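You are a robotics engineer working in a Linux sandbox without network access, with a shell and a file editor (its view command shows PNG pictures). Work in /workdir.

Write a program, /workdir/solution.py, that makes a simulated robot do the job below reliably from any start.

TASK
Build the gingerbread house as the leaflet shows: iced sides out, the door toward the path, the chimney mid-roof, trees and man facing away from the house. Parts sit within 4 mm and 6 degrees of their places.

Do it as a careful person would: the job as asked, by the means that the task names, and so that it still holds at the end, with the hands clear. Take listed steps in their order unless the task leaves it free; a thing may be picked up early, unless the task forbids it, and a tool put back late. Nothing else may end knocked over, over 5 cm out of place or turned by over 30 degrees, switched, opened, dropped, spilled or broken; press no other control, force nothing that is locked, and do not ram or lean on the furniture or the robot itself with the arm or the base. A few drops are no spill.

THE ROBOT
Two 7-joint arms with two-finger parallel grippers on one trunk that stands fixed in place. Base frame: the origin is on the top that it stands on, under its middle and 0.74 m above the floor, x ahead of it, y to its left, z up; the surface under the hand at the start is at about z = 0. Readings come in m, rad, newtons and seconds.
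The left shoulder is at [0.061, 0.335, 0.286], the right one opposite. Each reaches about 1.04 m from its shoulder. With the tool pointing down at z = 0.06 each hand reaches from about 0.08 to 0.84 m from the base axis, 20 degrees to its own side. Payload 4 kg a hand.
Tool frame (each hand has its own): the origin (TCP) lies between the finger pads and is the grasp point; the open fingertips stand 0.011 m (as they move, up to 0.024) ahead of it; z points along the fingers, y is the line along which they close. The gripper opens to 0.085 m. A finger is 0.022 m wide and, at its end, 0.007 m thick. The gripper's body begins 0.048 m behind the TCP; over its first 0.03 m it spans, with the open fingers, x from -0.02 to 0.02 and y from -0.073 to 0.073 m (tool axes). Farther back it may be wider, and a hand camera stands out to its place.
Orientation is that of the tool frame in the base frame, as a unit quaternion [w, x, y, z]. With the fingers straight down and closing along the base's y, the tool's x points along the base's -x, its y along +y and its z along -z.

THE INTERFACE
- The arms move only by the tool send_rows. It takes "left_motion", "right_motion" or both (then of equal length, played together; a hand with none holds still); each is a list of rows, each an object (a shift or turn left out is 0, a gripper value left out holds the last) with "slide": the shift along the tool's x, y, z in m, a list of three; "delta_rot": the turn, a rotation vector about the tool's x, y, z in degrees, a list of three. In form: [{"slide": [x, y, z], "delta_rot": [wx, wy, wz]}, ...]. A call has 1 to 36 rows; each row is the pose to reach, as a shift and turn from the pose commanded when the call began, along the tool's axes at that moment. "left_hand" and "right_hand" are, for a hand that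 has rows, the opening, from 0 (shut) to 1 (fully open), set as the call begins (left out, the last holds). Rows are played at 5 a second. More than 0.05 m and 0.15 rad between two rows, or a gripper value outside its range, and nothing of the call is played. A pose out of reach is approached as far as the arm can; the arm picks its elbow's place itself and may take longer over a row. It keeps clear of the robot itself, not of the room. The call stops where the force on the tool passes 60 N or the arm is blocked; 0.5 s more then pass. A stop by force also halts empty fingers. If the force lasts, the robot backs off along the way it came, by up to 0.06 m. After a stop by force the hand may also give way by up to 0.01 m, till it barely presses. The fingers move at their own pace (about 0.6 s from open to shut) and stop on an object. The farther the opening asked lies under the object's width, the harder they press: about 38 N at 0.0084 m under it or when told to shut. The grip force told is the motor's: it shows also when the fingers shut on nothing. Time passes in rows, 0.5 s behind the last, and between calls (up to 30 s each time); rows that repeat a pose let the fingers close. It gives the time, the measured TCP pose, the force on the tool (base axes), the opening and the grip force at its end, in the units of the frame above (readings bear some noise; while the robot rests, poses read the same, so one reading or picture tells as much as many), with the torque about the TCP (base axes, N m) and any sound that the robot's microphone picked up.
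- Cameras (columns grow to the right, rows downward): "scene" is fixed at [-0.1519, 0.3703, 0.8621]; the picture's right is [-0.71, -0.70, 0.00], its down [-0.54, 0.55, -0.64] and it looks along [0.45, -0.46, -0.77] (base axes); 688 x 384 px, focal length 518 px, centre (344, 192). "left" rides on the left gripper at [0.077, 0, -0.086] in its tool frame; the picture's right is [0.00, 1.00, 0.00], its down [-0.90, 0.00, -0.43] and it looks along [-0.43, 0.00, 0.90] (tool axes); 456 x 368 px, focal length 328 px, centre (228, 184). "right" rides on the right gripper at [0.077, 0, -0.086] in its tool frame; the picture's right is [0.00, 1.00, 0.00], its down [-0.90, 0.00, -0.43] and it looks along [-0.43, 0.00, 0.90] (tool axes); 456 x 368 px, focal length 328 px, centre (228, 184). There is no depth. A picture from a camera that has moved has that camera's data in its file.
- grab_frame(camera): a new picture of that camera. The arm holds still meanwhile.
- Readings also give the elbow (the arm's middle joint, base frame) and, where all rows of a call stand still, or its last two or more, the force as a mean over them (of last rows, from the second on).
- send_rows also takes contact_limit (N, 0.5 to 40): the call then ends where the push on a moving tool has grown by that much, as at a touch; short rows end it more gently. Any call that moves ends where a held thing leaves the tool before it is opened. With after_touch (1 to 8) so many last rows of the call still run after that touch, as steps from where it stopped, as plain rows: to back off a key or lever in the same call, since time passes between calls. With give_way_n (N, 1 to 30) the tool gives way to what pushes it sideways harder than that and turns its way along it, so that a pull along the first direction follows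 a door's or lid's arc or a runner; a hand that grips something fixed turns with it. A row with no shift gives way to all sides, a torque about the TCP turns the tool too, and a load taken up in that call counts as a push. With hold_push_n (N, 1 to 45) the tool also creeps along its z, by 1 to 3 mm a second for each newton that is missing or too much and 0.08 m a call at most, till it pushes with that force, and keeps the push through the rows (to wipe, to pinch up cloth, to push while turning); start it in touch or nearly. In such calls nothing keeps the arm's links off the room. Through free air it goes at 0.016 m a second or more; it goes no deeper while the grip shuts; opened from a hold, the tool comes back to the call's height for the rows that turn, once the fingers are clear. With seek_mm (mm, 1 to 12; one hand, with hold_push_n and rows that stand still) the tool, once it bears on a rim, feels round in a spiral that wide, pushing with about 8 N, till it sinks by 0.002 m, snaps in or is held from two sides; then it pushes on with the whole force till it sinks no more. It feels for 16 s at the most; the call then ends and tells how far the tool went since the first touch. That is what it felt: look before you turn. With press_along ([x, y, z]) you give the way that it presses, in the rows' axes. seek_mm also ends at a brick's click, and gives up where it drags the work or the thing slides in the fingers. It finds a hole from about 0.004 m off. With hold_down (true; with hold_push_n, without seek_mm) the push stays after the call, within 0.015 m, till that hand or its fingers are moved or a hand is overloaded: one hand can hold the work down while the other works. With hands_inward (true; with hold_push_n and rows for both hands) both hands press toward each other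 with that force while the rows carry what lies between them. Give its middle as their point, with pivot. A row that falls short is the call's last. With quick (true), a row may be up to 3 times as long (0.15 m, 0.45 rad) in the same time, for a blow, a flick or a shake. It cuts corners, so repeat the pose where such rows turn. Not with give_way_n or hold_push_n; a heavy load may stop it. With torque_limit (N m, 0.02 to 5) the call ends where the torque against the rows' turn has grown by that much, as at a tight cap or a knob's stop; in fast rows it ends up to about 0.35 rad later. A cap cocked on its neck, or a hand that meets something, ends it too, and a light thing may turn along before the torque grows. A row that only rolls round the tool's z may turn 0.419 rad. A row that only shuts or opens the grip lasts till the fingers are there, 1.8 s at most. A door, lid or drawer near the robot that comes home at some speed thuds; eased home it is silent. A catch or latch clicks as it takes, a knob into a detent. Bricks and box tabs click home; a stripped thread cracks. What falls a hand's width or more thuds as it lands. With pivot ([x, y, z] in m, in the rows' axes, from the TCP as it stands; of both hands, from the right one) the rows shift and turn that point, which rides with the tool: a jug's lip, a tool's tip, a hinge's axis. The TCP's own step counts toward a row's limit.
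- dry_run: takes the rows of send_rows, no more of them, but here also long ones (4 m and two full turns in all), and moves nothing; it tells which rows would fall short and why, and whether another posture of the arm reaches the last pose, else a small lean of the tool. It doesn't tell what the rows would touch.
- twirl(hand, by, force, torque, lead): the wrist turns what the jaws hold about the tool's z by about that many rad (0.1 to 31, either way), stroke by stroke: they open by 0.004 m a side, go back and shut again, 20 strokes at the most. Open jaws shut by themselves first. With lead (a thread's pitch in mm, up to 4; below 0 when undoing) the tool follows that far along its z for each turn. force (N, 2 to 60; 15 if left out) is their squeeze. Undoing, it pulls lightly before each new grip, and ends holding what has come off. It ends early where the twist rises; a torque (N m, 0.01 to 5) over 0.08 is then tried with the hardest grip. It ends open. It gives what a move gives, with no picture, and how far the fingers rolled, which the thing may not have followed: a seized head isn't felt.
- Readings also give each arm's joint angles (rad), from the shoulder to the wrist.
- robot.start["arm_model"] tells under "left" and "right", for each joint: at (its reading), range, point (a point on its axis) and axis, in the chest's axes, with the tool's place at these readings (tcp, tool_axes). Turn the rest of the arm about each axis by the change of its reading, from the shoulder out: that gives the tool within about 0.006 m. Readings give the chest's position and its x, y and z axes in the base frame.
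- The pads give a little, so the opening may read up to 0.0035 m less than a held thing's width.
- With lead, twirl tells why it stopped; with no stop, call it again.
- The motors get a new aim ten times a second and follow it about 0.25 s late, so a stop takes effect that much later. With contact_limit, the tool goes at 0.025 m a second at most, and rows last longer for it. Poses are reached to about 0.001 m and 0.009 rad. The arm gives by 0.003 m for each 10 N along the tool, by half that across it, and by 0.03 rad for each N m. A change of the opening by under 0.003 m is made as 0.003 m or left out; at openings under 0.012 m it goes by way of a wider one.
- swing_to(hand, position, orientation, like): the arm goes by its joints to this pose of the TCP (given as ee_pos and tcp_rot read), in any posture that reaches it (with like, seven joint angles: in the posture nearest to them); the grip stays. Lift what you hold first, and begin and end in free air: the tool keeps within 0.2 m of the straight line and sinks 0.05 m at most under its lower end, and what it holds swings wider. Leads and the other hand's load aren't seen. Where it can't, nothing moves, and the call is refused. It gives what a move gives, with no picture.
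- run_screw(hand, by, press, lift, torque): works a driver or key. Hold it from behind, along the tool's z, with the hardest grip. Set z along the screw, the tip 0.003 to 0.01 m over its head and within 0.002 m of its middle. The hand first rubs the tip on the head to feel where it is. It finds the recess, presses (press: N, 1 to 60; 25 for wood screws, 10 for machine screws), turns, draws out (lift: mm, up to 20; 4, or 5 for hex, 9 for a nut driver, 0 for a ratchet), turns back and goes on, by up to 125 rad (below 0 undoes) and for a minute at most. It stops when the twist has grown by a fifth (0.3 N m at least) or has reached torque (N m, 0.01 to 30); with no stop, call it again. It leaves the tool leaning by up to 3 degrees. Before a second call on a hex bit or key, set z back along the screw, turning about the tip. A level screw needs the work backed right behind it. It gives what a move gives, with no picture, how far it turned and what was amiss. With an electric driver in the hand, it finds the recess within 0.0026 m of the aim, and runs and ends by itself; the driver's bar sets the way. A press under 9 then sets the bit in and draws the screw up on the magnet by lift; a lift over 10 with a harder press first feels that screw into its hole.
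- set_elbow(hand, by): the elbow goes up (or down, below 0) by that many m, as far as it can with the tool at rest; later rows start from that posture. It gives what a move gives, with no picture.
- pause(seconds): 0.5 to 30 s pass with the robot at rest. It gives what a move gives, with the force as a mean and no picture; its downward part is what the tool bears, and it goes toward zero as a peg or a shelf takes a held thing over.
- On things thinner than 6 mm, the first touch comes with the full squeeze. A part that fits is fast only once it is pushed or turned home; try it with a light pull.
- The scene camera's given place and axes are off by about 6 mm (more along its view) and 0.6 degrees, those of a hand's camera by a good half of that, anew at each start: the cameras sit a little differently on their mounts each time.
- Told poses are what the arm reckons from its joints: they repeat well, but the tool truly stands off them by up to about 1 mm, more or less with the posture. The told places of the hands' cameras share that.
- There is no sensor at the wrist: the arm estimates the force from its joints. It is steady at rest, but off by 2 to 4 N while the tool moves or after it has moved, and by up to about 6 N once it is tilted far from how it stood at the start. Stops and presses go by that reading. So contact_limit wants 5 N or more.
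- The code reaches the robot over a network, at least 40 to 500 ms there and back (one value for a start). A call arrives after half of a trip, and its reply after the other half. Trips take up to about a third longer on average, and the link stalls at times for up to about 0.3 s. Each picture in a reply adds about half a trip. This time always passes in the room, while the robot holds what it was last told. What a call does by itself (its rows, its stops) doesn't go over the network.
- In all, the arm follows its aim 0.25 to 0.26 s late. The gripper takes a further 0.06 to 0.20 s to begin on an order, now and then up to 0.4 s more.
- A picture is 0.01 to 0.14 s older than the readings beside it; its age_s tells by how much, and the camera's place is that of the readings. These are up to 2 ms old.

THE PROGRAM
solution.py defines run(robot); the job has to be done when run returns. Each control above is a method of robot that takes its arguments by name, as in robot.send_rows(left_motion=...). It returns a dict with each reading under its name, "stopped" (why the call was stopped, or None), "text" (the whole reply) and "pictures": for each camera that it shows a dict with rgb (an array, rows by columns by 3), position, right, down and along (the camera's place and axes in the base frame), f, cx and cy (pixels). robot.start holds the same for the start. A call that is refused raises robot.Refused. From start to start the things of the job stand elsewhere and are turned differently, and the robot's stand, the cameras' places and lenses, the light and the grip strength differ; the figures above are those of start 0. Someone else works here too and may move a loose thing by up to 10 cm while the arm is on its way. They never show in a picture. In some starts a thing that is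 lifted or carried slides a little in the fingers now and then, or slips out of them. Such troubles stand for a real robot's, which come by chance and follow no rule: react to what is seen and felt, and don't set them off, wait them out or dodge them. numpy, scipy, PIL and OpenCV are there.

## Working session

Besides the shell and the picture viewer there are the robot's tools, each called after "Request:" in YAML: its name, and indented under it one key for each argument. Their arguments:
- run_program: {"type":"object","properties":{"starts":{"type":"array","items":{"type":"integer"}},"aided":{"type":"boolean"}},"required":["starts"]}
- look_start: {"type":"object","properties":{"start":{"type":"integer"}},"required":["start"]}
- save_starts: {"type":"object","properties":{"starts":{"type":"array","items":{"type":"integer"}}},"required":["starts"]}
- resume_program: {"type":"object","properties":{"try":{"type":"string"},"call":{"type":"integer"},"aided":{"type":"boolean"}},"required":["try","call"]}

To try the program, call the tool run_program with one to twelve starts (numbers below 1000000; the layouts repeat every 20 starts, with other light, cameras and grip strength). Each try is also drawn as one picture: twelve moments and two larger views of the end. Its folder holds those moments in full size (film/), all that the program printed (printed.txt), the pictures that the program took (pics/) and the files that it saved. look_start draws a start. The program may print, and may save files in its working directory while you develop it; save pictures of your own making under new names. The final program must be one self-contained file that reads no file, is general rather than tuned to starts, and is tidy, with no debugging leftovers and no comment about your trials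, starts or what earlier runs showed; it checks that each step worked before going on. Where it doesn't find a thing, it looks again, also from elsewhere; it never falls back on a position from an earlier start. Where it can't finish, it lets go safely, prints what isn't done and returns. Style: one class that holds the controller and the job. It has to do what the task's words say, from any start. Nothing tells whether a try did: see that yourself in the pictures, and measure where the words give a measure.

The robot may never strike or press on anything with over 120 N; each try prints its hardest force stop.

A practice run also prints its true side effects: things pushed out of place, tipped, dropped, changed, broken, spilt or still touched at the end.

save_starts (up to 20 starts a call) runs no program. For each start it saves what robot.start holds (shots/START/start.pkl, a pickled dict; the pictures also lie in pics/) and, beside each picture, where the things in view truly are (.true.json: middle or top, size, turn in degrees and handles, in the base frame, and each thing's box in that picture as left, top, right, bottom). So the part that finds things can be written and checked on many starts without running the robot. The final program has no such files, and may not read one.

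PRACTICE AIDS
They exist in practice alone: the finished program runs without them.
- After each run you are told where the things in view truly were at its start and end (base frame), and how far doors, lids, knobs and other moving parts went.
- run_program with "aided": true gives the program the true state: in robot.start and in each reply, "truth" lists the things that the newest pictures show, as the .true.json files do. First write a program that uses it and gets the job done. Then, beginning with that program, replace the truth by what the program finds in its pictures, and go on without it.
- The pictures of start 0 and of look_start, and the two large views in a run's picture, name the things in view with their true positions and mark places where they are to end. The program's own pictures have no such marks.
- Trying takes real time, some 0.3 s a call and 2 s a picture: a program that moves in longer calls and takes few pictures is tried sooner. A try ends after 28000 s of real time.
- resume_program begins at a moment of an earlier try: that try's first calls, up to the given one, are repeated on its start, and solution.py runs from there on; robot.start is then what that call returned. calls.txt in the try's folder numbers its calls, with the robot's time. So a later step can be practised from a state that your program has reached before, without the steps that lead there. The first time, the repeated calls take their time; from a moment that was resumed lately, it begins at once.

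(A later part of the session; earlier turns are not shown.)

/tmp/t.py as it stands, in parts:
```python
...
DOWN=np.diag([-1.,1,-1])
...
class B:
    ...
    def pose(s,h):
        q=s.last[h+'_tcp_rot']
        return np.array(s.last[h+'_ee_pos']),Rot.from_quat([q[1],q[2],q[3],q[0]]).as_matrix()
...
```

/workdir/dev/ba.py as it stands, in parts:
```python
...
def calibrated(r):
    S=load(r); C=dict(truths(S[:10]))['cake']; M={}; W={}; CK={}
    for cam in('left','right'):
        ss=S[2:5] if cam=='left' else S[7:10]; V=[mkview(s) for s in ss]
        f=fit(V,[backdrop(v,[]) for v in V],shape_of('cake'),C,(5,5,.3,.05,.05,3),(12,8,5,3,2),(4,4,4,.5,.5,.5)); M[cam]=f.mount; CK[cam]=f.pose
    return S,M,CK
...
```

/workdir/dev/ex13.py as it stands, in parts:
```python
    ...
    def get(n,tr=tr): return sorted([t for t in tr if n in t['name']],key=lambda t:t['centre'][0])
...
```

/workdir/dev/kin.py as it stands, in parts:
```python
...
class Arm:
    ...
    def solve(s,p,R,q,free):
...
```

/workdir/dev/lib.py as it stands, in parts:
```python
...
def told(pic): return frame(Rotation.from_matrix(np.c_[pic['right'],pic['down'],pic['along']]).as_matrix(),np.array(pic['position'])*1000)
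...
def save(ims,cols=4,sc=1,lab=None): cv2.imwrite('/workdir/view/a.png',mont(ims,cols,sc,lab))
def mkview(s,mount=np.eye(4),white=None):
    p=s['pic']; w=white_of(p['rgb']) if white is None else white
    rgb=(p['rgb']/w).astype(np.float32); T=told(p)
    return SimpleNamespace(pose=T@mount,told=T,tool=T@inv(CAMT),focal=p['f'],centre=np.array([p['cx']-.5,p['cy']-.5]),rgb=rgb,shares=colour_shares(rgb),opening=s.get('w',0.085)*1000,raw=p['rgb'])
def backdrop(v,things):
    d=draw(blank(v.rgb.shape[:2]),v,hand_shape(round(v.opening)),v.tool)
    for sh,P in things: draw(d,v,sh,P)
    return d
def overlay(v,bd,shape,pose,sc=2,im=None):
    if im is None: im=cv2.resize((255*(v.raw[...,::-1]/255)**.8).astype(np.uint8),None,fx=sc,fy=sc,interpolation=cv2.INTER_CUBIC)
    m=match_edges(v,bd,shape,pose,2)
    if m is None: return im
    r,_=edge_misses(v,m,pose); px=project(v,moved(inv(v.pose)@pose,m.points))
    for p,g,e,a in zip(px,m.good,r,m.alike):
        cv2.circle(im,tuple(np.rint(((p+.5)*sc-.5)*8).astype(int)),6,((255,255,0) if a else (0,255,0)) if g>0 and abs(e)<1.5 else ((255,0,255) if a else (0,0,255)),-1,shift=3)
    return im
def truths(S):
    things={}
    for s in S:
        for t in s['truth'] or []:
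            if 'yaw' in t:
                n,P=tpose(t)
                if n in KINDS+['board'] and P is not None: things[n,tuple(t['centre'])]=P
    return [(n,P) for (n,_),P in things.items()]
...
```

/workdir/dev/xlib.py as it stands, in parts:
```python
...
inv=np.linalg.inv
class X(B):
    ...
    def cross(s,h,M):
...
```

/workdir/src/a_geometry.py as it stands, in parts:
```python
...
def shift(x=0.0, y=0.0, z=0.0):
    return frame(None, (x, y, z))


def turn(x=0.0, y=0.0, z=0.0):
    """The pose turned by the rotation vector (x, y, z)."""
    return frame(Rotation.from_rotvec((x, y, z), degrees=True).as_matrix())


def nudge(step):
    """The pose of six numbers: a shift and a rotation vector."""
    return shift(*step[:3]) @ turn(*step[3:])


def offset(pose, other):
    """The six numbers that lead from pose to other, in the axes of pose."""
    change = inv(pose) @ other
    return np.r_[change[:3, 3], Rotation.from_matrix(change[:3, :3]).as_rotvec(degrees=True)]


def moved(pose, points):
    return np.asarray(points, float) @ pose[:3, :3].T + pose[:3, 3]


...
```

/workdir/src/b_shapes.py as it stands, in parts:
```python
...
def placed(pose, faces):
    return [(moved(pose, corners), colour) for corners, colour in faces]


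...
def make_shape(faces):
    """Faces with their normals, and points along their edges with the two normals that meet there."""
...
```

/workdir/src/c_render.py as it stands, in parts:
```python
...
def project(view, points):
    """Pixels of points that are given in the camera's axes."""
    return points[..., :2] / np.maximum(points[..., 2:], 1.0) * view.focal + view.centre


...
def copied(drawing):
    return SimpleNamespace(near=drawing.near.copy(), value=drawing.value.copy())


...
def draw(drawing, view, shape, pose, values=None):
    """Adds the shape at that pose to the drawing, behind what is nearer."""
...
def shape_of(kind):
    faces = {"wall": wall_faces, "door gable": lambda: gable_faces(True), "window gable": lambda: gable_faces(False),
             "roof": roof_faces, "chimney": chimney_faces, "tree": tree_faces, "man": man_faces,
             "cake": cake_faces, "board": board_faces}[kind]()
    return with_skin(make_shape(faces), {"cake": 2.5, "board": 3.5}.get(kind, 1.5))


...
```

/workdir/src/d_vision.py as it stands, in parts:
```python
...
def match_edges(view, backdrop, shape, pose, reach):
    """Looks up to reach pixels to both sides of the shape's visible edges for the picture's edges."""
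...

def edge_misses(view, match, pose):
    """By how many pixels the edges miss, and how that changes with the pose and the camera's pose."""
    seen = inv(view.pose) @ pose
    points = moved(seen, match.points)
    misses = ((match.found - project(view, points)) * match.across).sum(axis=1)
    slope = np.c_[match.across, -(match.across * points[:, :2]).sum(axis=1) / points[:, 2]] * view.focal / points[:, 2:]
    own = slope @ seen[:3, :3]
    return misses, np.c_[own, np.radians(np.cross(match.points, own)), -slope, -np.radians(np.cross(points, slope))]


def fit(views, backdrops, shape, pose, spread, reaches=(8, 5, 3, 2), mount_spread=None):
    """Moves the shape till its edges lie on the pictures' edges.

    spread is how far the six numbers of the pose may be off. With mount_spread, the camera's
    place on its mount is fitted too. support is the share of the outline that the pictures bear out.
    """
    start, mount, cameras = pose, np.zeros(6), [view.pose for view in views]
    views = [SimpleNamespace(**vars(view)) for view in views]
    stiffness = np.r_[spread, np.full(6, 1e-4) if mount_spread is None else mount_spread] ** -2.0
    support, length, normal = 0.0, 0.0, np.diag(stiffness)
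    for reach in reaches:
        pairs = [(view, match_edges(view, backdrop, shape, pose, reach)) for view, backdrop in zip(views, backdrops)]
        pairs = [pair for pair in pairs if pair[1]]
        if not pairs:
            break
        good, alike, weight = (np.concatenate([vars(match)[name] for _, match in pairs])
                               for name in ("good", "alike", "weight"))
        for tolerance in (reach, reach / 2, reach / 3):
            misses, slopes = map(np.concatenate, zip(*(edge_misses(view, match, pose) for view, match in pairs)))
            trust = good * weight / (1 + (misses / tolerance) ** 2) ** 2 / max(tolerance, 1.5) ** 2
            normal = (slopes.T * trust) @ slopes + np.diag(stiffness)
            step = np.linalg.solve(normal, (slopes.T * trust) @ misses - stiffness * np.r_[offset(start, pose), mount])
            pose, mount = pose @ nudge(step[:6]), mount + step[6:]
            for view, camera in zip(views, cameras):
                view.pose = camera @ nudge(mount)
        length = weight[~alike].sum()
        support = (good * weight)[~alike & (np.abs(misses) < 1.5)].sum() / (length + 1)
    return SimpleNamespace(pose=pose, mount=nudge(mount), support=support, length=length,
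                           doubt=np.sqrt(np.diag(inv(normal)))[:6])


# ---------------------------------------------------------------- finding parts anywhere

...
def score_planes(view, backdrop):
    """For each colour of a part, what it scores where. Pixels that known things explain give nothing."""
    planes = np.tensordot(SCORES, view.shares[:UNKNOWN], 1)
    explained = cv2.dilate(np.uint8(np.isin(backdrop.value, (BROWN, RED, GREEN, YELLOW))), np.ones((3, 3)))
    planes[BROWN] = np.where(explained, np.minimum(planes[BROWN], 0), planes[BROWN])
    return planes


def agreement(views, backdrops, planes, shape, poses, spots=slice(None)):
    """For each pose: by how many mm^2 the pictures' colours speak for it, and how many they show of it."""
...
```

```bash
cd /workdir; cat >> src/d_vision.py <<'E'

def fit_held(view, backdrop, kind, grasp, by_knob):
    """Where a part that was held at grasp is now: it may have slid along the pads or turned between them."""
    shape = shape_of(kind)
    pad = shift(z=15)
    slips = [pad @ shift(z=z) @ turn(y=tilt) @ turn(z=roll) @ inv(pad) for z, tilt, roll in
             (product((0, 5), range(-24, 25, 8), range(-48, 49, 6)) if by_knob else product(range(-14, 29, 7), [0], [0]))]
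    gains = agreement([view], [backdrop], [score_planes(view, backdrop)], shape,
                      view.tool @ np.array(slips) @ inv(grasp), slice(None, None, 7))[0]
    from_pads = make_shape(placed(inv(grasp @ pad), shape.faces))
    spread = (4, 1, 4, 3, 8, 8) if by_knob else (2, 0.5, 6, 0.7, 2, 0.7)
    best = max((fit([view], [backdrop], from_pads, view.tool @ slips[i] @ pad, spread) for i in np.argsort(-gains)[:7]),
               key=lambda found: found.support)
    best.pose = best.pose @ inv(grasp @ pad)
    return best

E
cat > dev/t12.py <<'E'
from dev.ba import *
out=[];lab=[]
for r in eval(sys.argv[1]):
    S,M,CK=calibrated(r)
    for i,s in enumerate(S):
        if not s['tag'].startswith('over'): continue
        kind=s['tag'][5:]; v=mkview(s,M[s['cam']]); hh={'wall':63,'tree':62,'man':61,'chimney':44}.get(kind,96)
        gs=[turn(x=-90)@turn(z=a) for a in (0,90,180,270)] if kind=='roof' else [shift(z=hh)@turn(z=a)@DOWN for a in (0,180)]
        if kind=='roof': gs=[shift(0,-28,34)@g for g in gs]
        hv=[x for x in S[:i] if x['tag']=='hover '+kind][-1]; ht=told(hv['pic'])@inv(CAMT)
        c=[(norm(offset(P@g,ht)[3:])+norm(offset(P@g,ht)[:2]),k) for n,P in truths([hv]) if n==kind for k,g in enumerate(gs)]
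        if not c: continue
        g=gs[min(c)[1]]; E=v.tool@inv(g); mid=shape_of(kind).middle*(1,kind=='roof',1)
        ts=[t for t in s['truth'] if t['name'].endswith(kind)]
        if not ts: continue
        t0=min(ts,key=lambda t:norm(np.array(t['centre'])*1000-moved(E,mid)))
        others=[(shape_of(n),P) for n,P in truths([dict(truth=[t for t in s['truth'] if t is not t0])])]
        b=backdrop(v,others); t=time.time(); f=fit_held(v,b,kind,g,kind=='roof')
        R=v.tool[:3,:3]; tr=(np.array(t0['centre'])*1000-moved(E,mid))@R; me=(moved(f.pose,mid)-moved(E,mid))@R
        print(r[4:],i,kind[:6],'true',tr.round(1),'err',(me-tr).round(1),'rot',offset(v.tool,f.pose@g)[3:].round(1),t0['tilt'],'sup %.2f'%f.support,f.doubt[:3].round(1))
        if abs(me-tr).max()>2.6 : out.append(overlay(v,b,shape_of(kind),f.pose,1)); lab.append(r[4:]+' %d'%i)
if out: save(out[:12],4,1,lab)
E
python3 -m dev.t12 "RUNS[1:6]"
```

```text
start24 12 wall true [-0.6  0.1  5.4] err [-0.2 -0.3  1.2] rot [ 0.1  0.2 -0.2] 0 sup 0.96 [0.6 0.1 0.8]
start24 16 wall true [-0.1 -0.2  4.5] err [-1.4 -0.1  9.5] rot [ 0.1 -0.3 -0.2] 0 sup 0.89 [0.6 0.1 1. ]
start24 20 door g true [-0.2  0.2  0. ] err [-1.  -0.7 12.2] rot [ 0.9 -0.4  0.2] 0 sup 0.58 [0.8 0.3 4.4]
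start24 24 window true [ 0.1  0.2 25.9] err [ 0.1 -0.2 -0.5] rot [0.3 0.4 0.1] 0 sup 0.98 [0.4 0.2 2.2]
start24 28 roof true [ 0.3 -0.6 -0.7] err [-1.8  0.   4.4] rot [-1.2 -2.3  0.3] 38 sup 0.80 [0.2 0.2 0.3]
start24 32 roof true [-1.7  0.4  5.9] err [-1.4 -0.2  4.8] rot [-8.3  5.4 30.3] 30 sup 0.90 [0.1 0.1 0.3]
start25 12 wall true [ 0.4 -0.3 -0.2] err [-1.3  0.2  6.3] rot [ 0.1  0.2 -0.1] 1 sup 0.92 [0.6 0.2 2.1]
start25 16 wall true [ 0.1  0.5 -0.1] err [-1.  -0.6  3.6] rot [0.1 0.9 0. ] 0 sup 0.95 [0.6 0.2 1.7]
start25 20 door g true [-0.5 -1.  -0.2] err [-1.   1.4  6.1] rot [-0.2 -0.5  0.4] 0 sup 0.50 [0.4 0.4 2.3]
start25 24 window true [-0.   1.4 -0.3] err [-0.2 -1.2  0.8] rot [-0.1 -0.8 -0.5] 0 sup 0.97 [0.4 0.2 1.8]
start25 28 roof true [ 0.3 -1.5 -0.9] err [-1.2  1.5  4.1] rot [ 0.  -2.1 -0.2] 38 sup 0.83 [0.1 0.1 0.2]
start25 32 roof true [-2.8  1.1  5.4] err [-1.8 -0.6  2.3] rot [-14.6   0.7  36.6] 24 sup 0.63 [0.1 0.2 0.4]
start25 36 chimne true [-0.3  1.1  0.4] err [-0.1 -1.1 -0.2] rot [ 0.  -0.5 -0.1] 0 sup 0.94 [0.8 0.4 0.8]
start25 40 tree true [-0.2  0.9 -0.4] err [ 0.8 -0.9 25. ] rot [-0.  -0.1 -0. ] 0 sup 0.60 [1.7 0.4 3.4]
start25 44 tree true [-0.   1.  -0.3] err [ 0.1 -1.1  0.2] rot [ 0.   0.1 -0. ] 0 sup 0.92 [1.4 0.3 1.9]
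start25 48 man true [-0.2  1.3 -0.2] err [ 0.1 -1.3 -0.3] rot [-0.  -0.3 -0. ] 0 sup 0.94 [1.1 0.3 1.4]
start26 12 wall true [ 0.2 -0.4  1.2] err [-0.2 -0.3 29.2] rot [-0.1  0.  -1. ] 0 sup 0.68 [1.3 0.3 2.3]
start26 16 wall true [0.3 0.8 0.6] err [-0.9 -1.2  5.9] rot [-0.   0.8 -0.7] 0 sup 0.97 [0.7 0.1 2.2]
start26 20 door g true [-0.7 -1.   0.1] err [-0.2  1.  29.1] rot [-0.1 -0.3  0. ] 0 sup 0.63 [1.1 0.4 5.1]
start26 24 window true [-0.2  0.9  6.2] err [-0.5 -0.9 -0.4] rot [-0.1  0.  -0. ] 0 sup 0.94 [0.4 0.2 1.1]
start26 28 roof true [ 0.2  0.1 -1.4] err [-0.9 -0.4  4.7] rot [-1.1 -2.4  0.9] 38 sup 0.76 [0.1 0.2 0.3]
start26 32 roof true [-0.1  1.1 -0.2] err [-1.2 -1.1  4.5] rot [ 1.6 -2.  -0.3] 38 sup 0.86 [0.1 0.2 0.3]
start26 36 chimne true [-1.2 -0.   1.1] err [ 0.6  0.  -0.1] rot [ 0.1  0.3 -0.1] 0 sup 0.94 [0.7 0.4 0.9]
start26 40 tree true [217.5  26.8  25.3] err [-217.3  -26.5  -17. ] rot [-0.1  0.1  0.1] 0 sup 0.47 [1.6 0.3 4.3]
start26 44 tree true [ 2.   1.  12.8] err [-1.  -0.8  0.8] rot [-0.2  0.8  0.1] 0 sup 0.91 [1.3 0.2 2.1]
start26 48 man true [0.8 1.4 0.3] err [-0.8 -1.3 -0.2] rot [-0.1 -0.1 -0. ] 0 sup 0.96 [1.  0.3 1.4]
start27 12 wall true [-1.1  0.5 12.5] err [-0.5 -0.8  8. ] rot [-0.5  0.1 -0.1] 2 sup 0.94 [0.8 0.3 1.5]
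start27 16 wall true [ 1.  -0.5  5.7] err [-1.3  0.5 -2.3] rot [ 0.6  0.4 -0. ] 0 sup 0.99 [0.7 0.2 3.1]
start27 20 door g true [ 0.4 -1.4  0.9] err [-0.6  1.6 -0.4] rot [-0.1  0.1  0.5] 0 sup 0.96 [0.4 0.2 0.9]
start27 24 window true [-0.3  1.1 -0.2] err [-0.5 -0.8  0.5] rot [-0.1 -0.1  0.4] 0 sup 0.93 [0.4 0.2 1.1]
start27 28 roof true [ 1.8 -0.5 -1.2] err [-2.8  0.3  4.1] rot [-1.1 -2.   0.5] 38 sup 0.84 [0.1 0.2 0.3]
start27 32 roof true [ 0.3 -1.1  5.5] err [-1.7  1.   4.1] rot [ 2.8 -1.3  3.2] 36 sup 0.88 [0.1 0.2 0.3]
start27 36 chimne true [-0.7 -0.4  1.4] err [-0.4  0.5 -0.4] rot [ 0.   0.2 -0. ] 0 sup 0.71 [0.8 0.4 1. ]
start27 40 tree true [-0.8 -1.2 -0.1] err [ 0.3  1.5 -0.2] rot [-0.1 -0.2  0.1] 1 sup 0.96 [1.3 0.3 1.9]
start27 44 tree true [ 0.4 -1.  -0.2] err [-0.4  1.4  0.3] rot [-0.3 -0.1  0.2] 0 sup 0.96 [1.3 0.3 1.9]
start27 48 man true [-0.8 -1.7 -0.8] err [ 0.1  2.2 -0.1] rot [-0.5 -0.6  0.2] 1 sup 0.94 [1.  0.3 1.4]
start28 12 wall true [0.  1.1 0.6] err [-1.1 -1.   1.1] rot [-0.1 -0.   0.3] 0 sup 0.94 [0.8 0.1 1.6]
start28 16 wall true [-0.3 -0.4 -0.5] err [-1.1  0.5  8.2] rot [ 0.1 -0.4  0.3] 0 sup 0.94 [0.9 0.1 2.2]
start28 20 door g true [0.9 0.5 0.4] err [-1.1 -0.5  1.5] rot [ 0.  -0.5 -0.1] 0 sup 0.96 [0.5 0.2 2.4]
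start28 24 window true [-0.9  0.1  0.3] err [0.8 0.  0. ] rot [-0.1 -0.2 -0.2] 0 sup 0.97 [0.4 0.2 0.8]
start28 28 roof true [ 10.4 180.8  -6.2] err [  -9.7 -180.4    7.1] rot [ -3.2  22.9 -12.3] 166 sup 0.13 [0.5 0.3 0.5]
start28 32 roof true [-1.6  0.5  4. ] err [-0.3 -1.2  4.1] rot [0.7 5.5 1.2] 40 sup 0.82 [0.2 0.1 0.3]
start28 36 chimne true [-0.8  0.   0.8] err [ 0.3 -0.1 -0.3] rot [-0.   0.4  0. ] 0 sup 0.94 [0.6 0.4 0.8]
start28 40 tree true [-0.3  0.   5.3] err [-0.1 -0.1  0.8] rot [-0.  -0.3 -0. ] 1 sup 0.93 [1.4 0.3 2.2]
start28 44 tree true [-0.9 -0.1 -0.3] err [0.9 0.  0.5] rot [ 0.2  0.1 -0. ] 0 sup 0.90 [1.3 0.3 2. ]
start28 48 man true [-0.7 -0.1 -0.3] err [0.4 0.  1. ] rot [ 0.1 -0.4 -0. ] 0 sup 0.93 [1.5 0.3 1.9]
```

View /workdir/view/a.png

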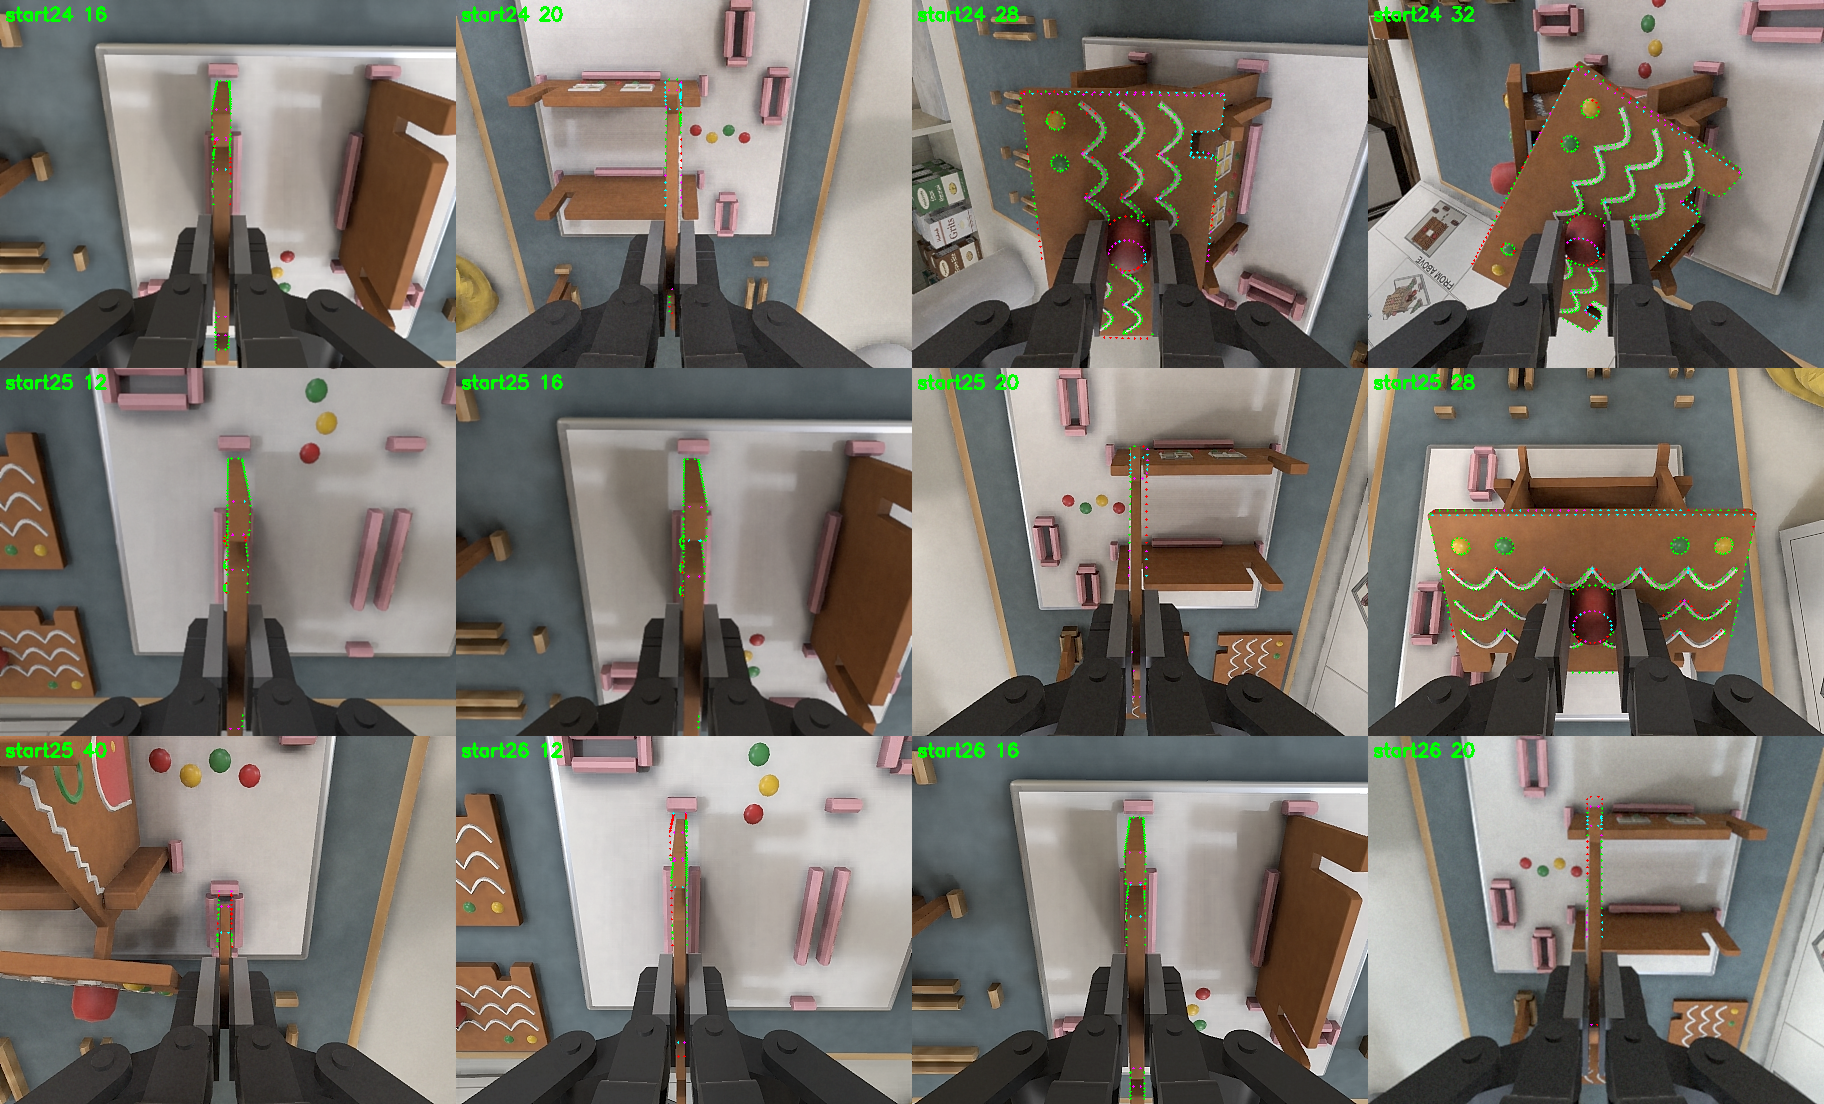

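```bash
cd /workdir; cat > dev/t13.py <<'E'
from dev.ba import *
out=[]
for r,i in (('010_start26',12),('010_start25',20),('010_start24',16),('010_start24',28)):
    S,M,CK=calibrated(r); s=S[i]
    kind=s['tag'][5:]; v=mkview(s,M[s['cam']]); hh={'wall':63,'tree':62,'man':61,'chimney':44}.get(kind,96)
    gs=[shift(0,-28,34)@turn(x=-90)@turn(z=a) for a in (0,90,180,270)] if kind=='roof' else [shift(z=hh)@turn(z=a)@DOWN for a in (0,180)]
    hv=[x for x in S[:i] if x['tag']=='hover '+kind][-1]; ht=told(hv['pic'])@inv(CAMT)
    c=[(norm(offset(P@g,ht)[3:])+norm(offset(P@g,ht)[:2]),k) for n,P in truths([hv]) if n==kind for k,g in enumerate(gs)]
    g=gs[min(c)[1]]; E=v.tool@inv(g); mid=shape_of(kind).middle*(1,kind=='roof',1)
    ts=[t for t in s['truth'] if t['name'].endswith(kind)]; t0=min(ts,key=lambda t:norm(np.array(t['centre'])*1000-moved(E,mid)))
    others=[(shape_of(n),P) for n,P in truths([dict(truth=[t for t in s['truth'] if t is not t0])])]
    b=backdrop(v,others); sh=make_shape(placed(inv(g),shape_of(kind).faces)); print(r,i,[(t['name'],t['centre'],t['yaw'],t['tilt']) for t in s['truth'] if 'ginger' in t['name']])
    for z in (-7,0,7,14):
        f=fit([v],[b],sh,v.tool@shift(z=z),(2,.5,6,.7,2,.7)); print(z,offset(v.tool,f.pose),f.support.round(2),f.length.round())
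    im=overlay(v,b,shape_of(kind),E,3); d=cv2.resize(PAL[draw(copied(b),v,shape_of(kind),E).value],None,fx=3,fy=3,interpolation=0)
    out+=[im[100:1100,570:800],d[100:1100,570:800]]
save(out,8)
E
python3 -m dev.t13
```

```text
010_start26 12 [('gingerbread wall', [0.23, 0.192, 0.044], -90.0, 0), ('gingerbread wall', [0.35, -0.036, 0.068], 0.0, 0), ('gingerbread door gable', [0.355, 0.197, 0.062], -90.0, 0), ('gingerbread window gable', [0.425, 0.196, 0.062], -90.0, 0), ('gingerbread roof', [0.322, -0.188, 0.023], -90.0, 0), ('gingerbread roof', [0.422, -0.189, 0.023], -90.0, 0), ('gingerbread chimney', [0.438, -0.299, 0.033], 62.0, 0), ('gingerbread tree', [0.243, -0.143, 0.045], -90.0, 0), ('gingerbread man', [0.243, -0.21, 0.042], -90.0, 0), ('gingerbread tree', [0.242, -0.278, 0.045], -90.0, 0)]
-7 [ 0.64  0.26 -7.2  -0.03  0.4  -0.05] 0.48 55.0
0 [-0.3   0.53  1.59 -0.07  0.06 -0.57] 0.57 59.0
7 [-0.93 -0.3   9.58 -0.04 -0.39  0.18] 0.52 61.0
14 [-0.73 -0.09 17.23  0.01  0.17 -0.15] 0.49 55.0
010_start25 20 [('gingerbread wall', [0.358, 0.043, 0.054], 179.0, 0), ('gingerbread wall', [0.356, -0.033, 0.054], -1.0, 0), ('gingerbread door gable', [0.317, 0.006, 0.142], -91.0, 0), ('gingerbread window gable', [0.435, 0.198, 0.062], -91.0, 0), ('gingerbread roof', [0.326, -0.185, 0.023], -91.0, 0), ('gingerbread roof', [0.426, -0.187, 0.023], -91.0, 0), ('gingerbread chimney', [0.284, -0.305, 0.033], 61.0, 0), ('gingerbread tree', [0.248, -0.138, 0.045], -91.0, 0), ('gingerbread man', [0.247, -0.205, 0.042], -91.0, 0), ('gingerbread tree', [0.246, -0.273, 0.045], -91.0, 0)]
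-7 [ 0.1   0.23 -4.8  -0.25 -0.11  0.41] 0.21 23.0
0 [-0.48  0.34  1.01 -0.38 -0.32  0.43] 0.48 22.0
7 [-1.02  0.27  6.13 -0.3  -0.66  0.34] 0.52 24.0
14 [-1.49  0.33 13.44 -0.29 -0.7   0.38] 0.5 24.0
010_start24 16 [('gingerbread wall', [0.352, 0.059, 0.065], -179.0, 0), ('gingerbread wall', [0.354, -0.017, 0.054], 1.0, 0), ('gingerbread door gable', [0.355, 0.217, 0.062], -89.0, 0), ('gingerbread window gable', [0.425, 0.218, 0.062], -89.0, 0), ('gingerbread roof', [0.329, -0.169, 0.023], -89.0, 0), ('gingerbread roof', [0.429, -0.167, 0.023], -89.0, 0), ('gingerbread chimney', [0.282, -0.337, 0.015], 90.0, 90), ('gingerbread tree', [0.25, -0.125, 0.045], -89.0, 0), ('gingerbread man', [0.251, -0.192, 0.042], -89.0, 0), ('gingerbread tree', [0.252, -0.26, 0.045], -89.0, 0)]
-7 [ 0.25  0.03 -3.74  0.09  0.67  0.13] 0.7 67.0
0 [-0.84 -0.16  5.93  0.19  0.29 -0.22] 0.84 67.0
7 [-0.89 -0.18  6.06  0.18  0.17 -0.22] 0.84 68.0
14 [-1.31 -0.23 14.1   0.13 -0.38 -0.15] 0.88 65.0
010_start24 28 [('gingerbread wall', [0.352, 0.06, 0.054], -179.0, 0), ('gingerbread wall', [0.353, -0.016, 0.054], 1.0, 0), ('gingerbread door gable', [0.312, 0.022, 0.072], -89.0, 0), ('gingerbread window gable', [0.392, 0.022, 0.072], 91.0, 0), ('gingerbread roof', [0.353, -0.013, 0.129], 1.0, 38), ('gingerbread roof', [0.429, -0.167, 0.023], -89.0, 0), ('gingerbread chimney', [0.282, -0.337, 0.015], 90.0, 90), ('gingerbread tree', [0.25, -0.125, 0.045], -89.0, 0), ('gingerbread man', [0.251, -0.192, 0.042], -89.0, 0), ('gingerbread tree', [0.252, -0.26, 0.045], -89.0, 0)]
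-7 [-0.03 -0.44  2.42  0.28 -2.77  0.58] 0.66 314.0
0 [-0.78 -0.36  3.81  0.06 -2.2   0.35] 0.79 315.0
7 [-0.82 -0.36  3.9   0.08 -2.23  0.34] 0.78 317.0
14 [-2.67 -0.36  8.72  0.11  3.92  0.4 ] 0.37 319.0
```

View /workdir/view/a.png

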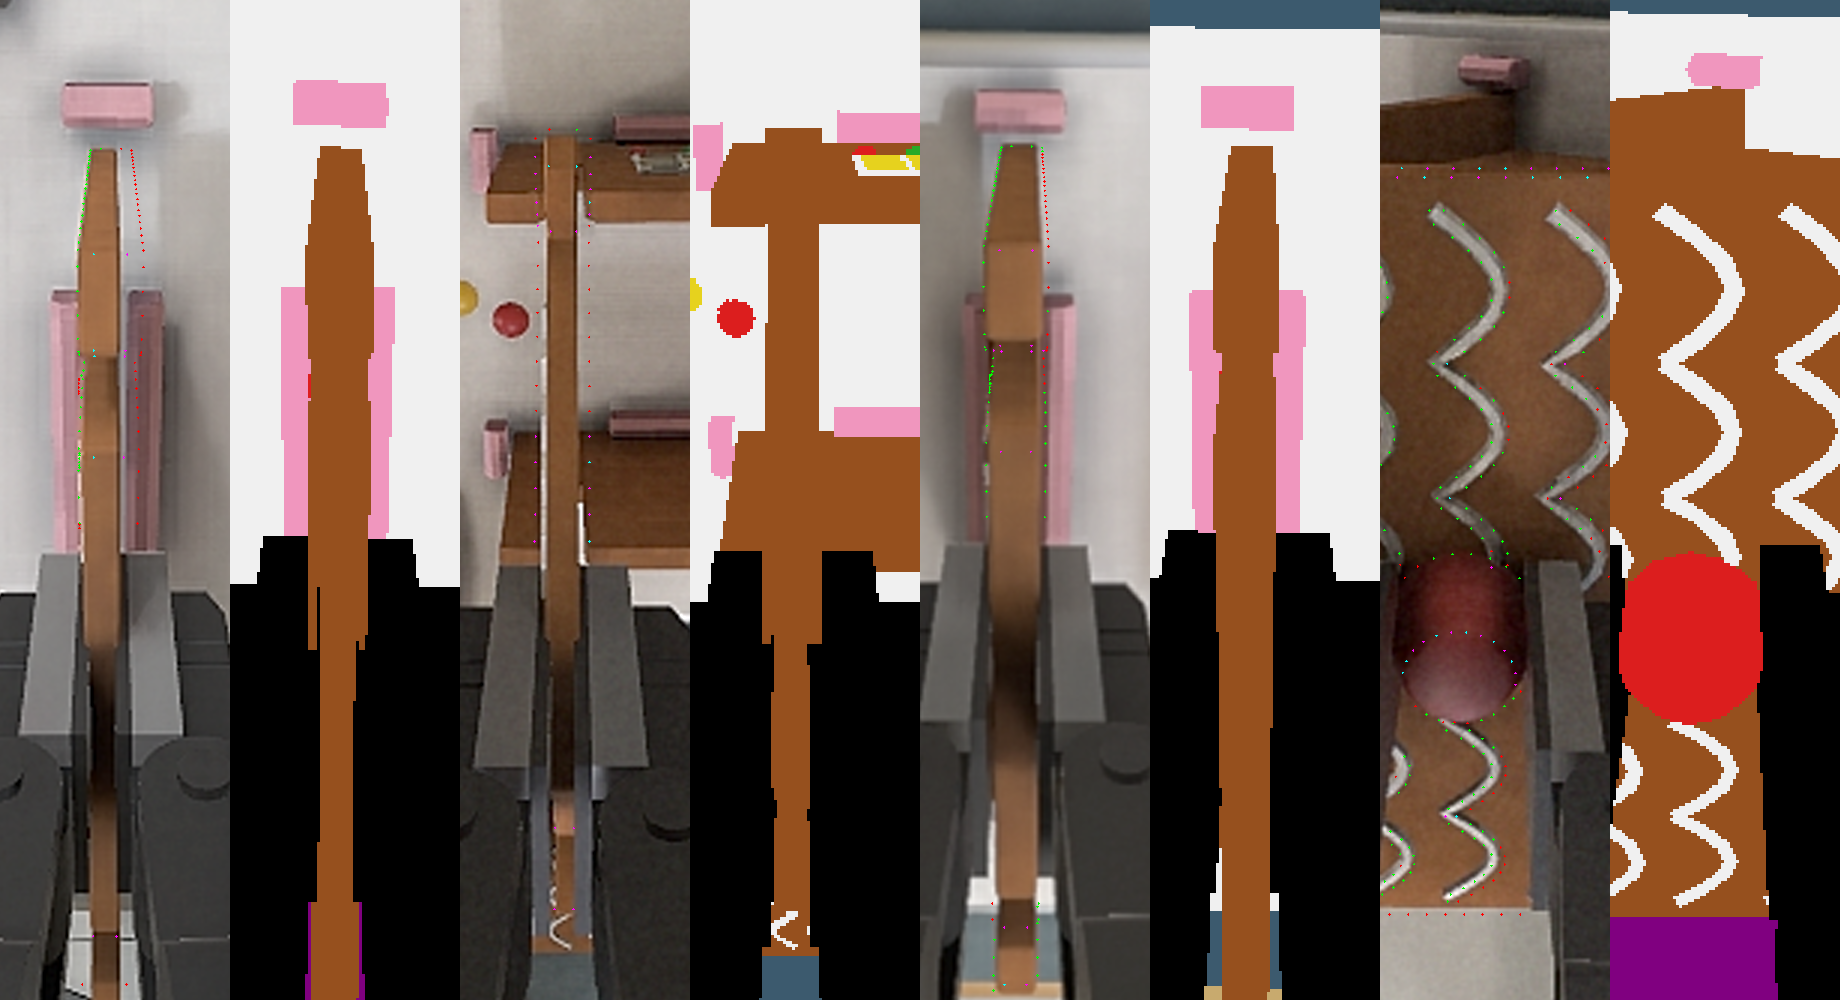

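```bash
cd /workdir; python3 - <<'E'
s=open('src/d_vision.py').read()
a=s.index('def edge_misses'); b=s.index('# ---------------------------------------------------------------- finding parts')
s=s[:a]+'''def edge_misses(view, match, pose):
    """By how many pixels the edges miss, and how that changes with the pose, the camera's pose and the thickness."""
    seen = inv(view.pose) @ pose
    points = moved(seen, match.points)
    misses = ((match.found - project(view, points)) * match.across).sum(axis=1)
    slope = np.c_[match.across, -(match.across * points[:, :2]).sum(axis=1) / points[:, 2]] * view.focal / points[:, 2:]
    own = slope @ seen[:3, :3]
    return misses, np.c_[own, np.radians(np.cross(match.points, own)), -slope, -np.radians(np.cross(points, slope)),
                         own[:, 1] * match.points[:, 1]]


def fit(views, backdrops, shape, pose, spread, reaches=(8, 5, 3, 2), mount_spread=(1e-4,) * 6, squash_spread=1e-4):
    """Moves the shape till its edges lie on the pictures' edges.

    spread is how far the six numbers of the pose may be off; mount_spread is the same for the camera on
    its mount, and squash_spread for the shape's size along its y. support is the share of the outline
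    that the pictures bear out, and length how much of it they show.
    """
    start, mount, squash, cameras = pose, np.zeros(6), 0.0, [view.pose for view in views]
    views = [SimpleNamespace(**vars(view)) for view in views]
    stiffness = np.r_[spread, mount_spread, squash_spread] ** -2.0
    support = length = 0.0
    for reach in reaches:
        pairs = [(view, match_edges(view, backdrop, shape, pose * (1, 1 + squash, 1, 1), reach))
                 for view, backdrop in zip(views, backdrops)]
        pairs = [pair for pair in pairs if pair[1]]
        if not pairs:
            break
        good, alike, weight = (np.concatenate([vars(match)[name] for _, match in pairs])
                               for name in ("good", "alike", "weight"))
        for tolerance in (reach, reach / 2, reach / 3):
            misses, slopes = map(np.concatenate, zip(*(edge_misses(view, match, pose * (1, 1 + squash, 1, 1))
                                                       for view, match in pairs)))
            trusted = slopes.T * good * weight / (1 + (misses / tolerance) ** 2) ** 2 / max(tolerance, 1.5) ** 2
            step = np.linalg.solve(trusted @ slopes + np.diag(stiffness),
                                   trusted @ misses - stiffness * np.r_[offset(start, pose), mount, squash])
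            pose, mount, squash = pose @ nudge(step[:6]), mount + step[6:12], squash + step[12]
            for view, camera in zip(views, cameras):
                view.pose = camera @ nudge(mount)
        length = weight[~alike].sum()
        borne = good * weight * (np.abs(misses) < 1.5)
        support = borne[~alike].sum() / (length + 1)
        support += 0.5 * (borne[alike].sum() - 0.2 * weight[alike].sum()) / (weight.sum() + 1)
    return SimpleNamespace(pose=pose, mount=nudge(mount), squash=squash, support=support, length=length)


'''+s[b:]
s=s.replace("view.tool @ slips[i] @ pad, spread) for i in np.argsort(-gains)[:7]),\n               key=lambda found: found.support)","view.tool @ slips[i] @ pad, spread, squash_spread=0.2)\n                for i in np.argsort(-gains)[:7]), key=lambda found: found.support)")
open('src/d_vision.py','w').write(s)
s=open('dev/t12.py').read()
s=s.replace("f.doubt[:3].round(1)","'sq %.2f w %.1f'%(f.squash,v.opening)").replace("mid=shape_of(kind).middle*(1,kind=='roof',1)","mid=shape_of(kind).middle*(1,0,1)+(0,-8*(kind=='roof'),0)")
open('dev/t12.py','w').write(s)
E
python3 -m dev.t12 "RUNS[1:5]+RUNS[8:9]" | cut -c6-
```

```text
24 12 wall true [-0.6  0.1  5.4] err [ 1.7 -0.1 -8.6] rot [ 0.  -0.6 -0.2] 0 sup 0.97 sq -0.16 w 5.6
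24 16 wall true [-0.1 -0.2  4.5] err [-0.5 -0.   1.3] rot [ 0.1  0.3 -0.2] 0 sup 0.94 sq -0.06 w 5.6
24 20 door g true [-0.2  0.2  0. ] err [-0.2 -0.3  0.8] rot [-0.1  0.1 -0. ] 0 sup 0.90 sq -0.27 w 4.4
24 24 window true [ 0.1  0.2 25.9] err [-0.3 -0.3  0.4] rot [ 0.1 -0.2  0. ] 0 sup 1.01 sq -0.03 w 5.6
24 28 roof true [ 0.3 -0.6  0.5] err [-0.1  0.3 -0.2] rot [-0.5  0.5  0.4] 38 sup 0.94 sq -0.05 w 17.5
24 32 roof true [-1.7  0.4  7.1] err [-0.6 -0.5  2. ] rot [-9.   6.3 29.9] 30 sup 0.93 sq -0.02 w 16.8
25 12 wall true [ 0.4 -0.3 -0.2] err [-0.6  0.1  1.4] rot [ 0.2  0.7 -0. ] 1 sup 0.96 sq -0.04 w 6.0
25 16 wall true [ 0.1  0.5 -0.1] err [-0.2 -0.7  1.1] rot [ 0.2  0.6 -0. ] 0 sup 0.96 sq -0.05 w 5.6
25 20 door g true [-0.5 -1.  -0.2] err [ 0.5  0.9 -4.7] rot [ 0.  -0.4 -0.1] 0 sup 0.96 sq -0.37 w 3.6
25 24 window true [-0.   1.4 -0.3] err [ 0.3 -1.3 -0.2] rot [-0.   0.  -0.4] 0 sup 0.99 sq -0.06 w 5.6
25 28 roof true [ 0.3 -1.5  0.3] err [0.2 1.5 0.3] rot [-0.2 -0.  -0.3] 38 sup 0.93 sq -0.03 w 17.9
25 32 roof true [-2.8  1.1  6.6] err [-1.2 -0.9  0.6] rot [-16.3   2.1  35.9] 24 sup 0.72 sq -0.02 w 17.2
25 36 chimne true [-0.3  1.1  0.4] err [ 0.  -1.1 -0.3] rot [ 0.  -0.5 -0. ] 0 sup 0.94 sq -0.03 w 23.1
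25 40 tree true [-0.2  0.9 -0.4] err [ 0.2 -0.8  1.6] rot [-0.  -0.1  0. ] 0 sup 0.97 sq -0.20 w 4.0
25 44 tree true [-0.   1.  -0.3] err [ 0.1 -1.1  0.1] rot [-0.   0.1 -0. ] 0 sup 0.93 sq -0.02 w 5.6
25 48 man true [-0.2  1.3 -0.2] err [ 0.2 -1.3 -0.4] rot [ 0.  -0.3 -0. ] 0 sup 0.95 sq -0.03 w 5.6
26 12 wall true [ 0.2 -0.4  1.2] err [-0.5  0.   0.3] rot [ 0.1  0.1 -0.7] 0 sup 0.99 sq -0.33 w 4.0
26 16 wall true [0.3 0.8 0.6] err [ 0.3 -1.2  0.4] rot [ 0.1  0.1 -0.7] 0 sup 0.99 sq -0.07 w 5.5
26 20 door g true [-0.7 -1.   0.1] err [-1.   1.1  0.7] rot [-0.1 -0.5  0.1] 0 sup 0.96 sq -0.29 w 4.0
26 24 window true [-0.2  0.9  6.2] err [-0.4 -0.9 -0.6] rot [-0.1  0.1  0. ] 0 sup 0.93 sq -0.03 w 5.5
26 28 roof true [ 0.2  0.1 -0.2] err [ 0.7 -0.3 -0.1] rot [-0.6  0.4  0.8] 38 sup 0.93 sq -0.06 w 17.6
26 32 roof true [-0.1  1.1  1. ] err [ 0.5 -1.2 -0.5] rot [ 1.2  0.5 -0.2] 38 sup 0.96 sq -0.05 w 18.0
26 36 chimne true [-1.2 -0.   1.1] err [ 0.7 -0.2 -0.2] rot [ 0.2  0.4 -0.2] 0 sup 0.86 sq -0.05 w 22.9
26 40 tree true [217.5  26.8  25.3] err [-217.3  -26.6  -17.1] rot [0.  0.1 0. ] 0 sup 0.47 sq -0.07 w 4.8
26 44 tree true [ 2.   1.  12.8] err [ -1.6  -0.4 -11.6] rot [-0.3  0.1  0.3] 0 sup 0.89 sq 0.17 w 5.5
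26 48 man true [0.8 1.4 0.3] err [-0.8 -1.3 -0.3] rot [-0.1 -0.1 -0. ] 0 sup 0.95 sq -0.01 w 5.5
27 12 wall true [-1.1  0.5 12.5] err [ 0.2 -0.3  0.3] rot [-0.6 -1.1 -0.2] 2 sup 0.96 sq -0.02 w 5.6
27 16 wall true [ 1.  -0.5  5.7] err [-1.5  0.4 -0.7] rot [-0.1  0.6 -0.1] 0 sup 1.00 sq -0.11 w 5.6
27 20 door g true [ 0.4 -1.4  0.9] err [-0.5  1.5 -0.6] rot [-0.   0.2  0.6] 0 sup 0.96 sq -0.06 w 5.6
27 24 window true [-0.3  1.1 -0.2] err [-0.4 -0.9  0.2] rot [-0.1  0.1  0.4] 0 sup 0.97 sq -0.04 w 5.6
27 28 roof true [ 1.8 -0.5  0. ] err [-1.4  0.4 -0.1] rot [-0.8  0.3  0.5] 38 sup 0.95 sq -0.05 w 18.1
27 32 roof true [ 0.3 -1.1  6.7] err [-0.4  1.   0.1] rot [2.3 1.  3.2] 36 sup 0.98 sq -0.04 w 17.0
27 36 chimne true [-0.7 -0.4  1.4] err [-0.3  0.4 -0.6] rot [ 0.   0.1 -0. ] 0 sup 0.69 sq -0.03 w 23.3
27 40 tree true [-0.8 -1.2 -0.1] err [ 0.4  1.4 -0.3] rot [-0.1 -0.2  0.1] 1 sup 0.94 sq -0.04 w 5.9
27 44 tree true [ 0.4 -1.  -0.2] err [-0.5  1.5  0.5] rot [-0.3 -0.   0.2] 0 sup 0.94 sq 0.07 w 5.9
27 48 man true [-0.8 -1.7 -0.8] err [ 0.1  2.3 -0.2] rot [-0.4 -0.6  0.2] 1 sup 0.91 sq 0.04 w 5.6
1 12 wall true [1.2 0.1 0. ] err [-0.8  0.  -0.1] rot [-0.2  0.3 -0.1] 0 sup 0.96 sq -0.07 w 5.6
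1 17 wall true [-1.1 -0.5  0.7] err [ 1.   0.5 -0.4] rot [-0.  -0.2 -0.1] 0 sup 0.89 sq -0.08 w 5.6
1 22 door g true [ 1.6 -0.8 -0.1] err [-1.3  1.   1.3] rot [-0.1  0.   0.2] 0 sup 0.97 sq -0.03 w 6.0
1 27 window true [-1.   0.2  0. ] err [ 2.5 -0.  -1.4] rot [-0.1  0.4  0.1] 0 sup 0.98 sq -0.06 w 5.6
1 32 roof true [0.7 0.2 0.8] err [-0.2  0.1 -0.8] rot [-0.  -0.1  0.4] 38 sup 0.96 sq -0.03 w 17.9
1 37 roof true [-1.3  1.2  0.1] err [-0.  -1.5  0.2] rot [-1.9  4.   8.8] 38 sup 0.96 sq -0.04 w 17.9
1 42 chimne true [-0.6 -0.5  1.2] err [ 0.2  0.6 -0.7] rot [ 0.  -0.1 -0. ] 0 sup 0.96 sq -0.03 w 23.1
1 47 tree true [-0.2  0.3 -0.1] err [ 0.4 -0.2  0.5] rot [-0.1  0.2  0. ] 0 sup 0.98 sq -0.01 w 6.0
1 52 tree true [-0.3  0.9 -0.6] err [ 0.7 -0.7  0.8] rot [-0.2  0.2  0.1] 0 sup 0.87 sq 0.04 w 6.0
1 57 man true [-0.8  1.3  0.2] err [ 0.6 -1.  -0. ] rot [-0.3 -0.4  0.1] 1 sup 0.96 sq -0.04 w 5.6
```

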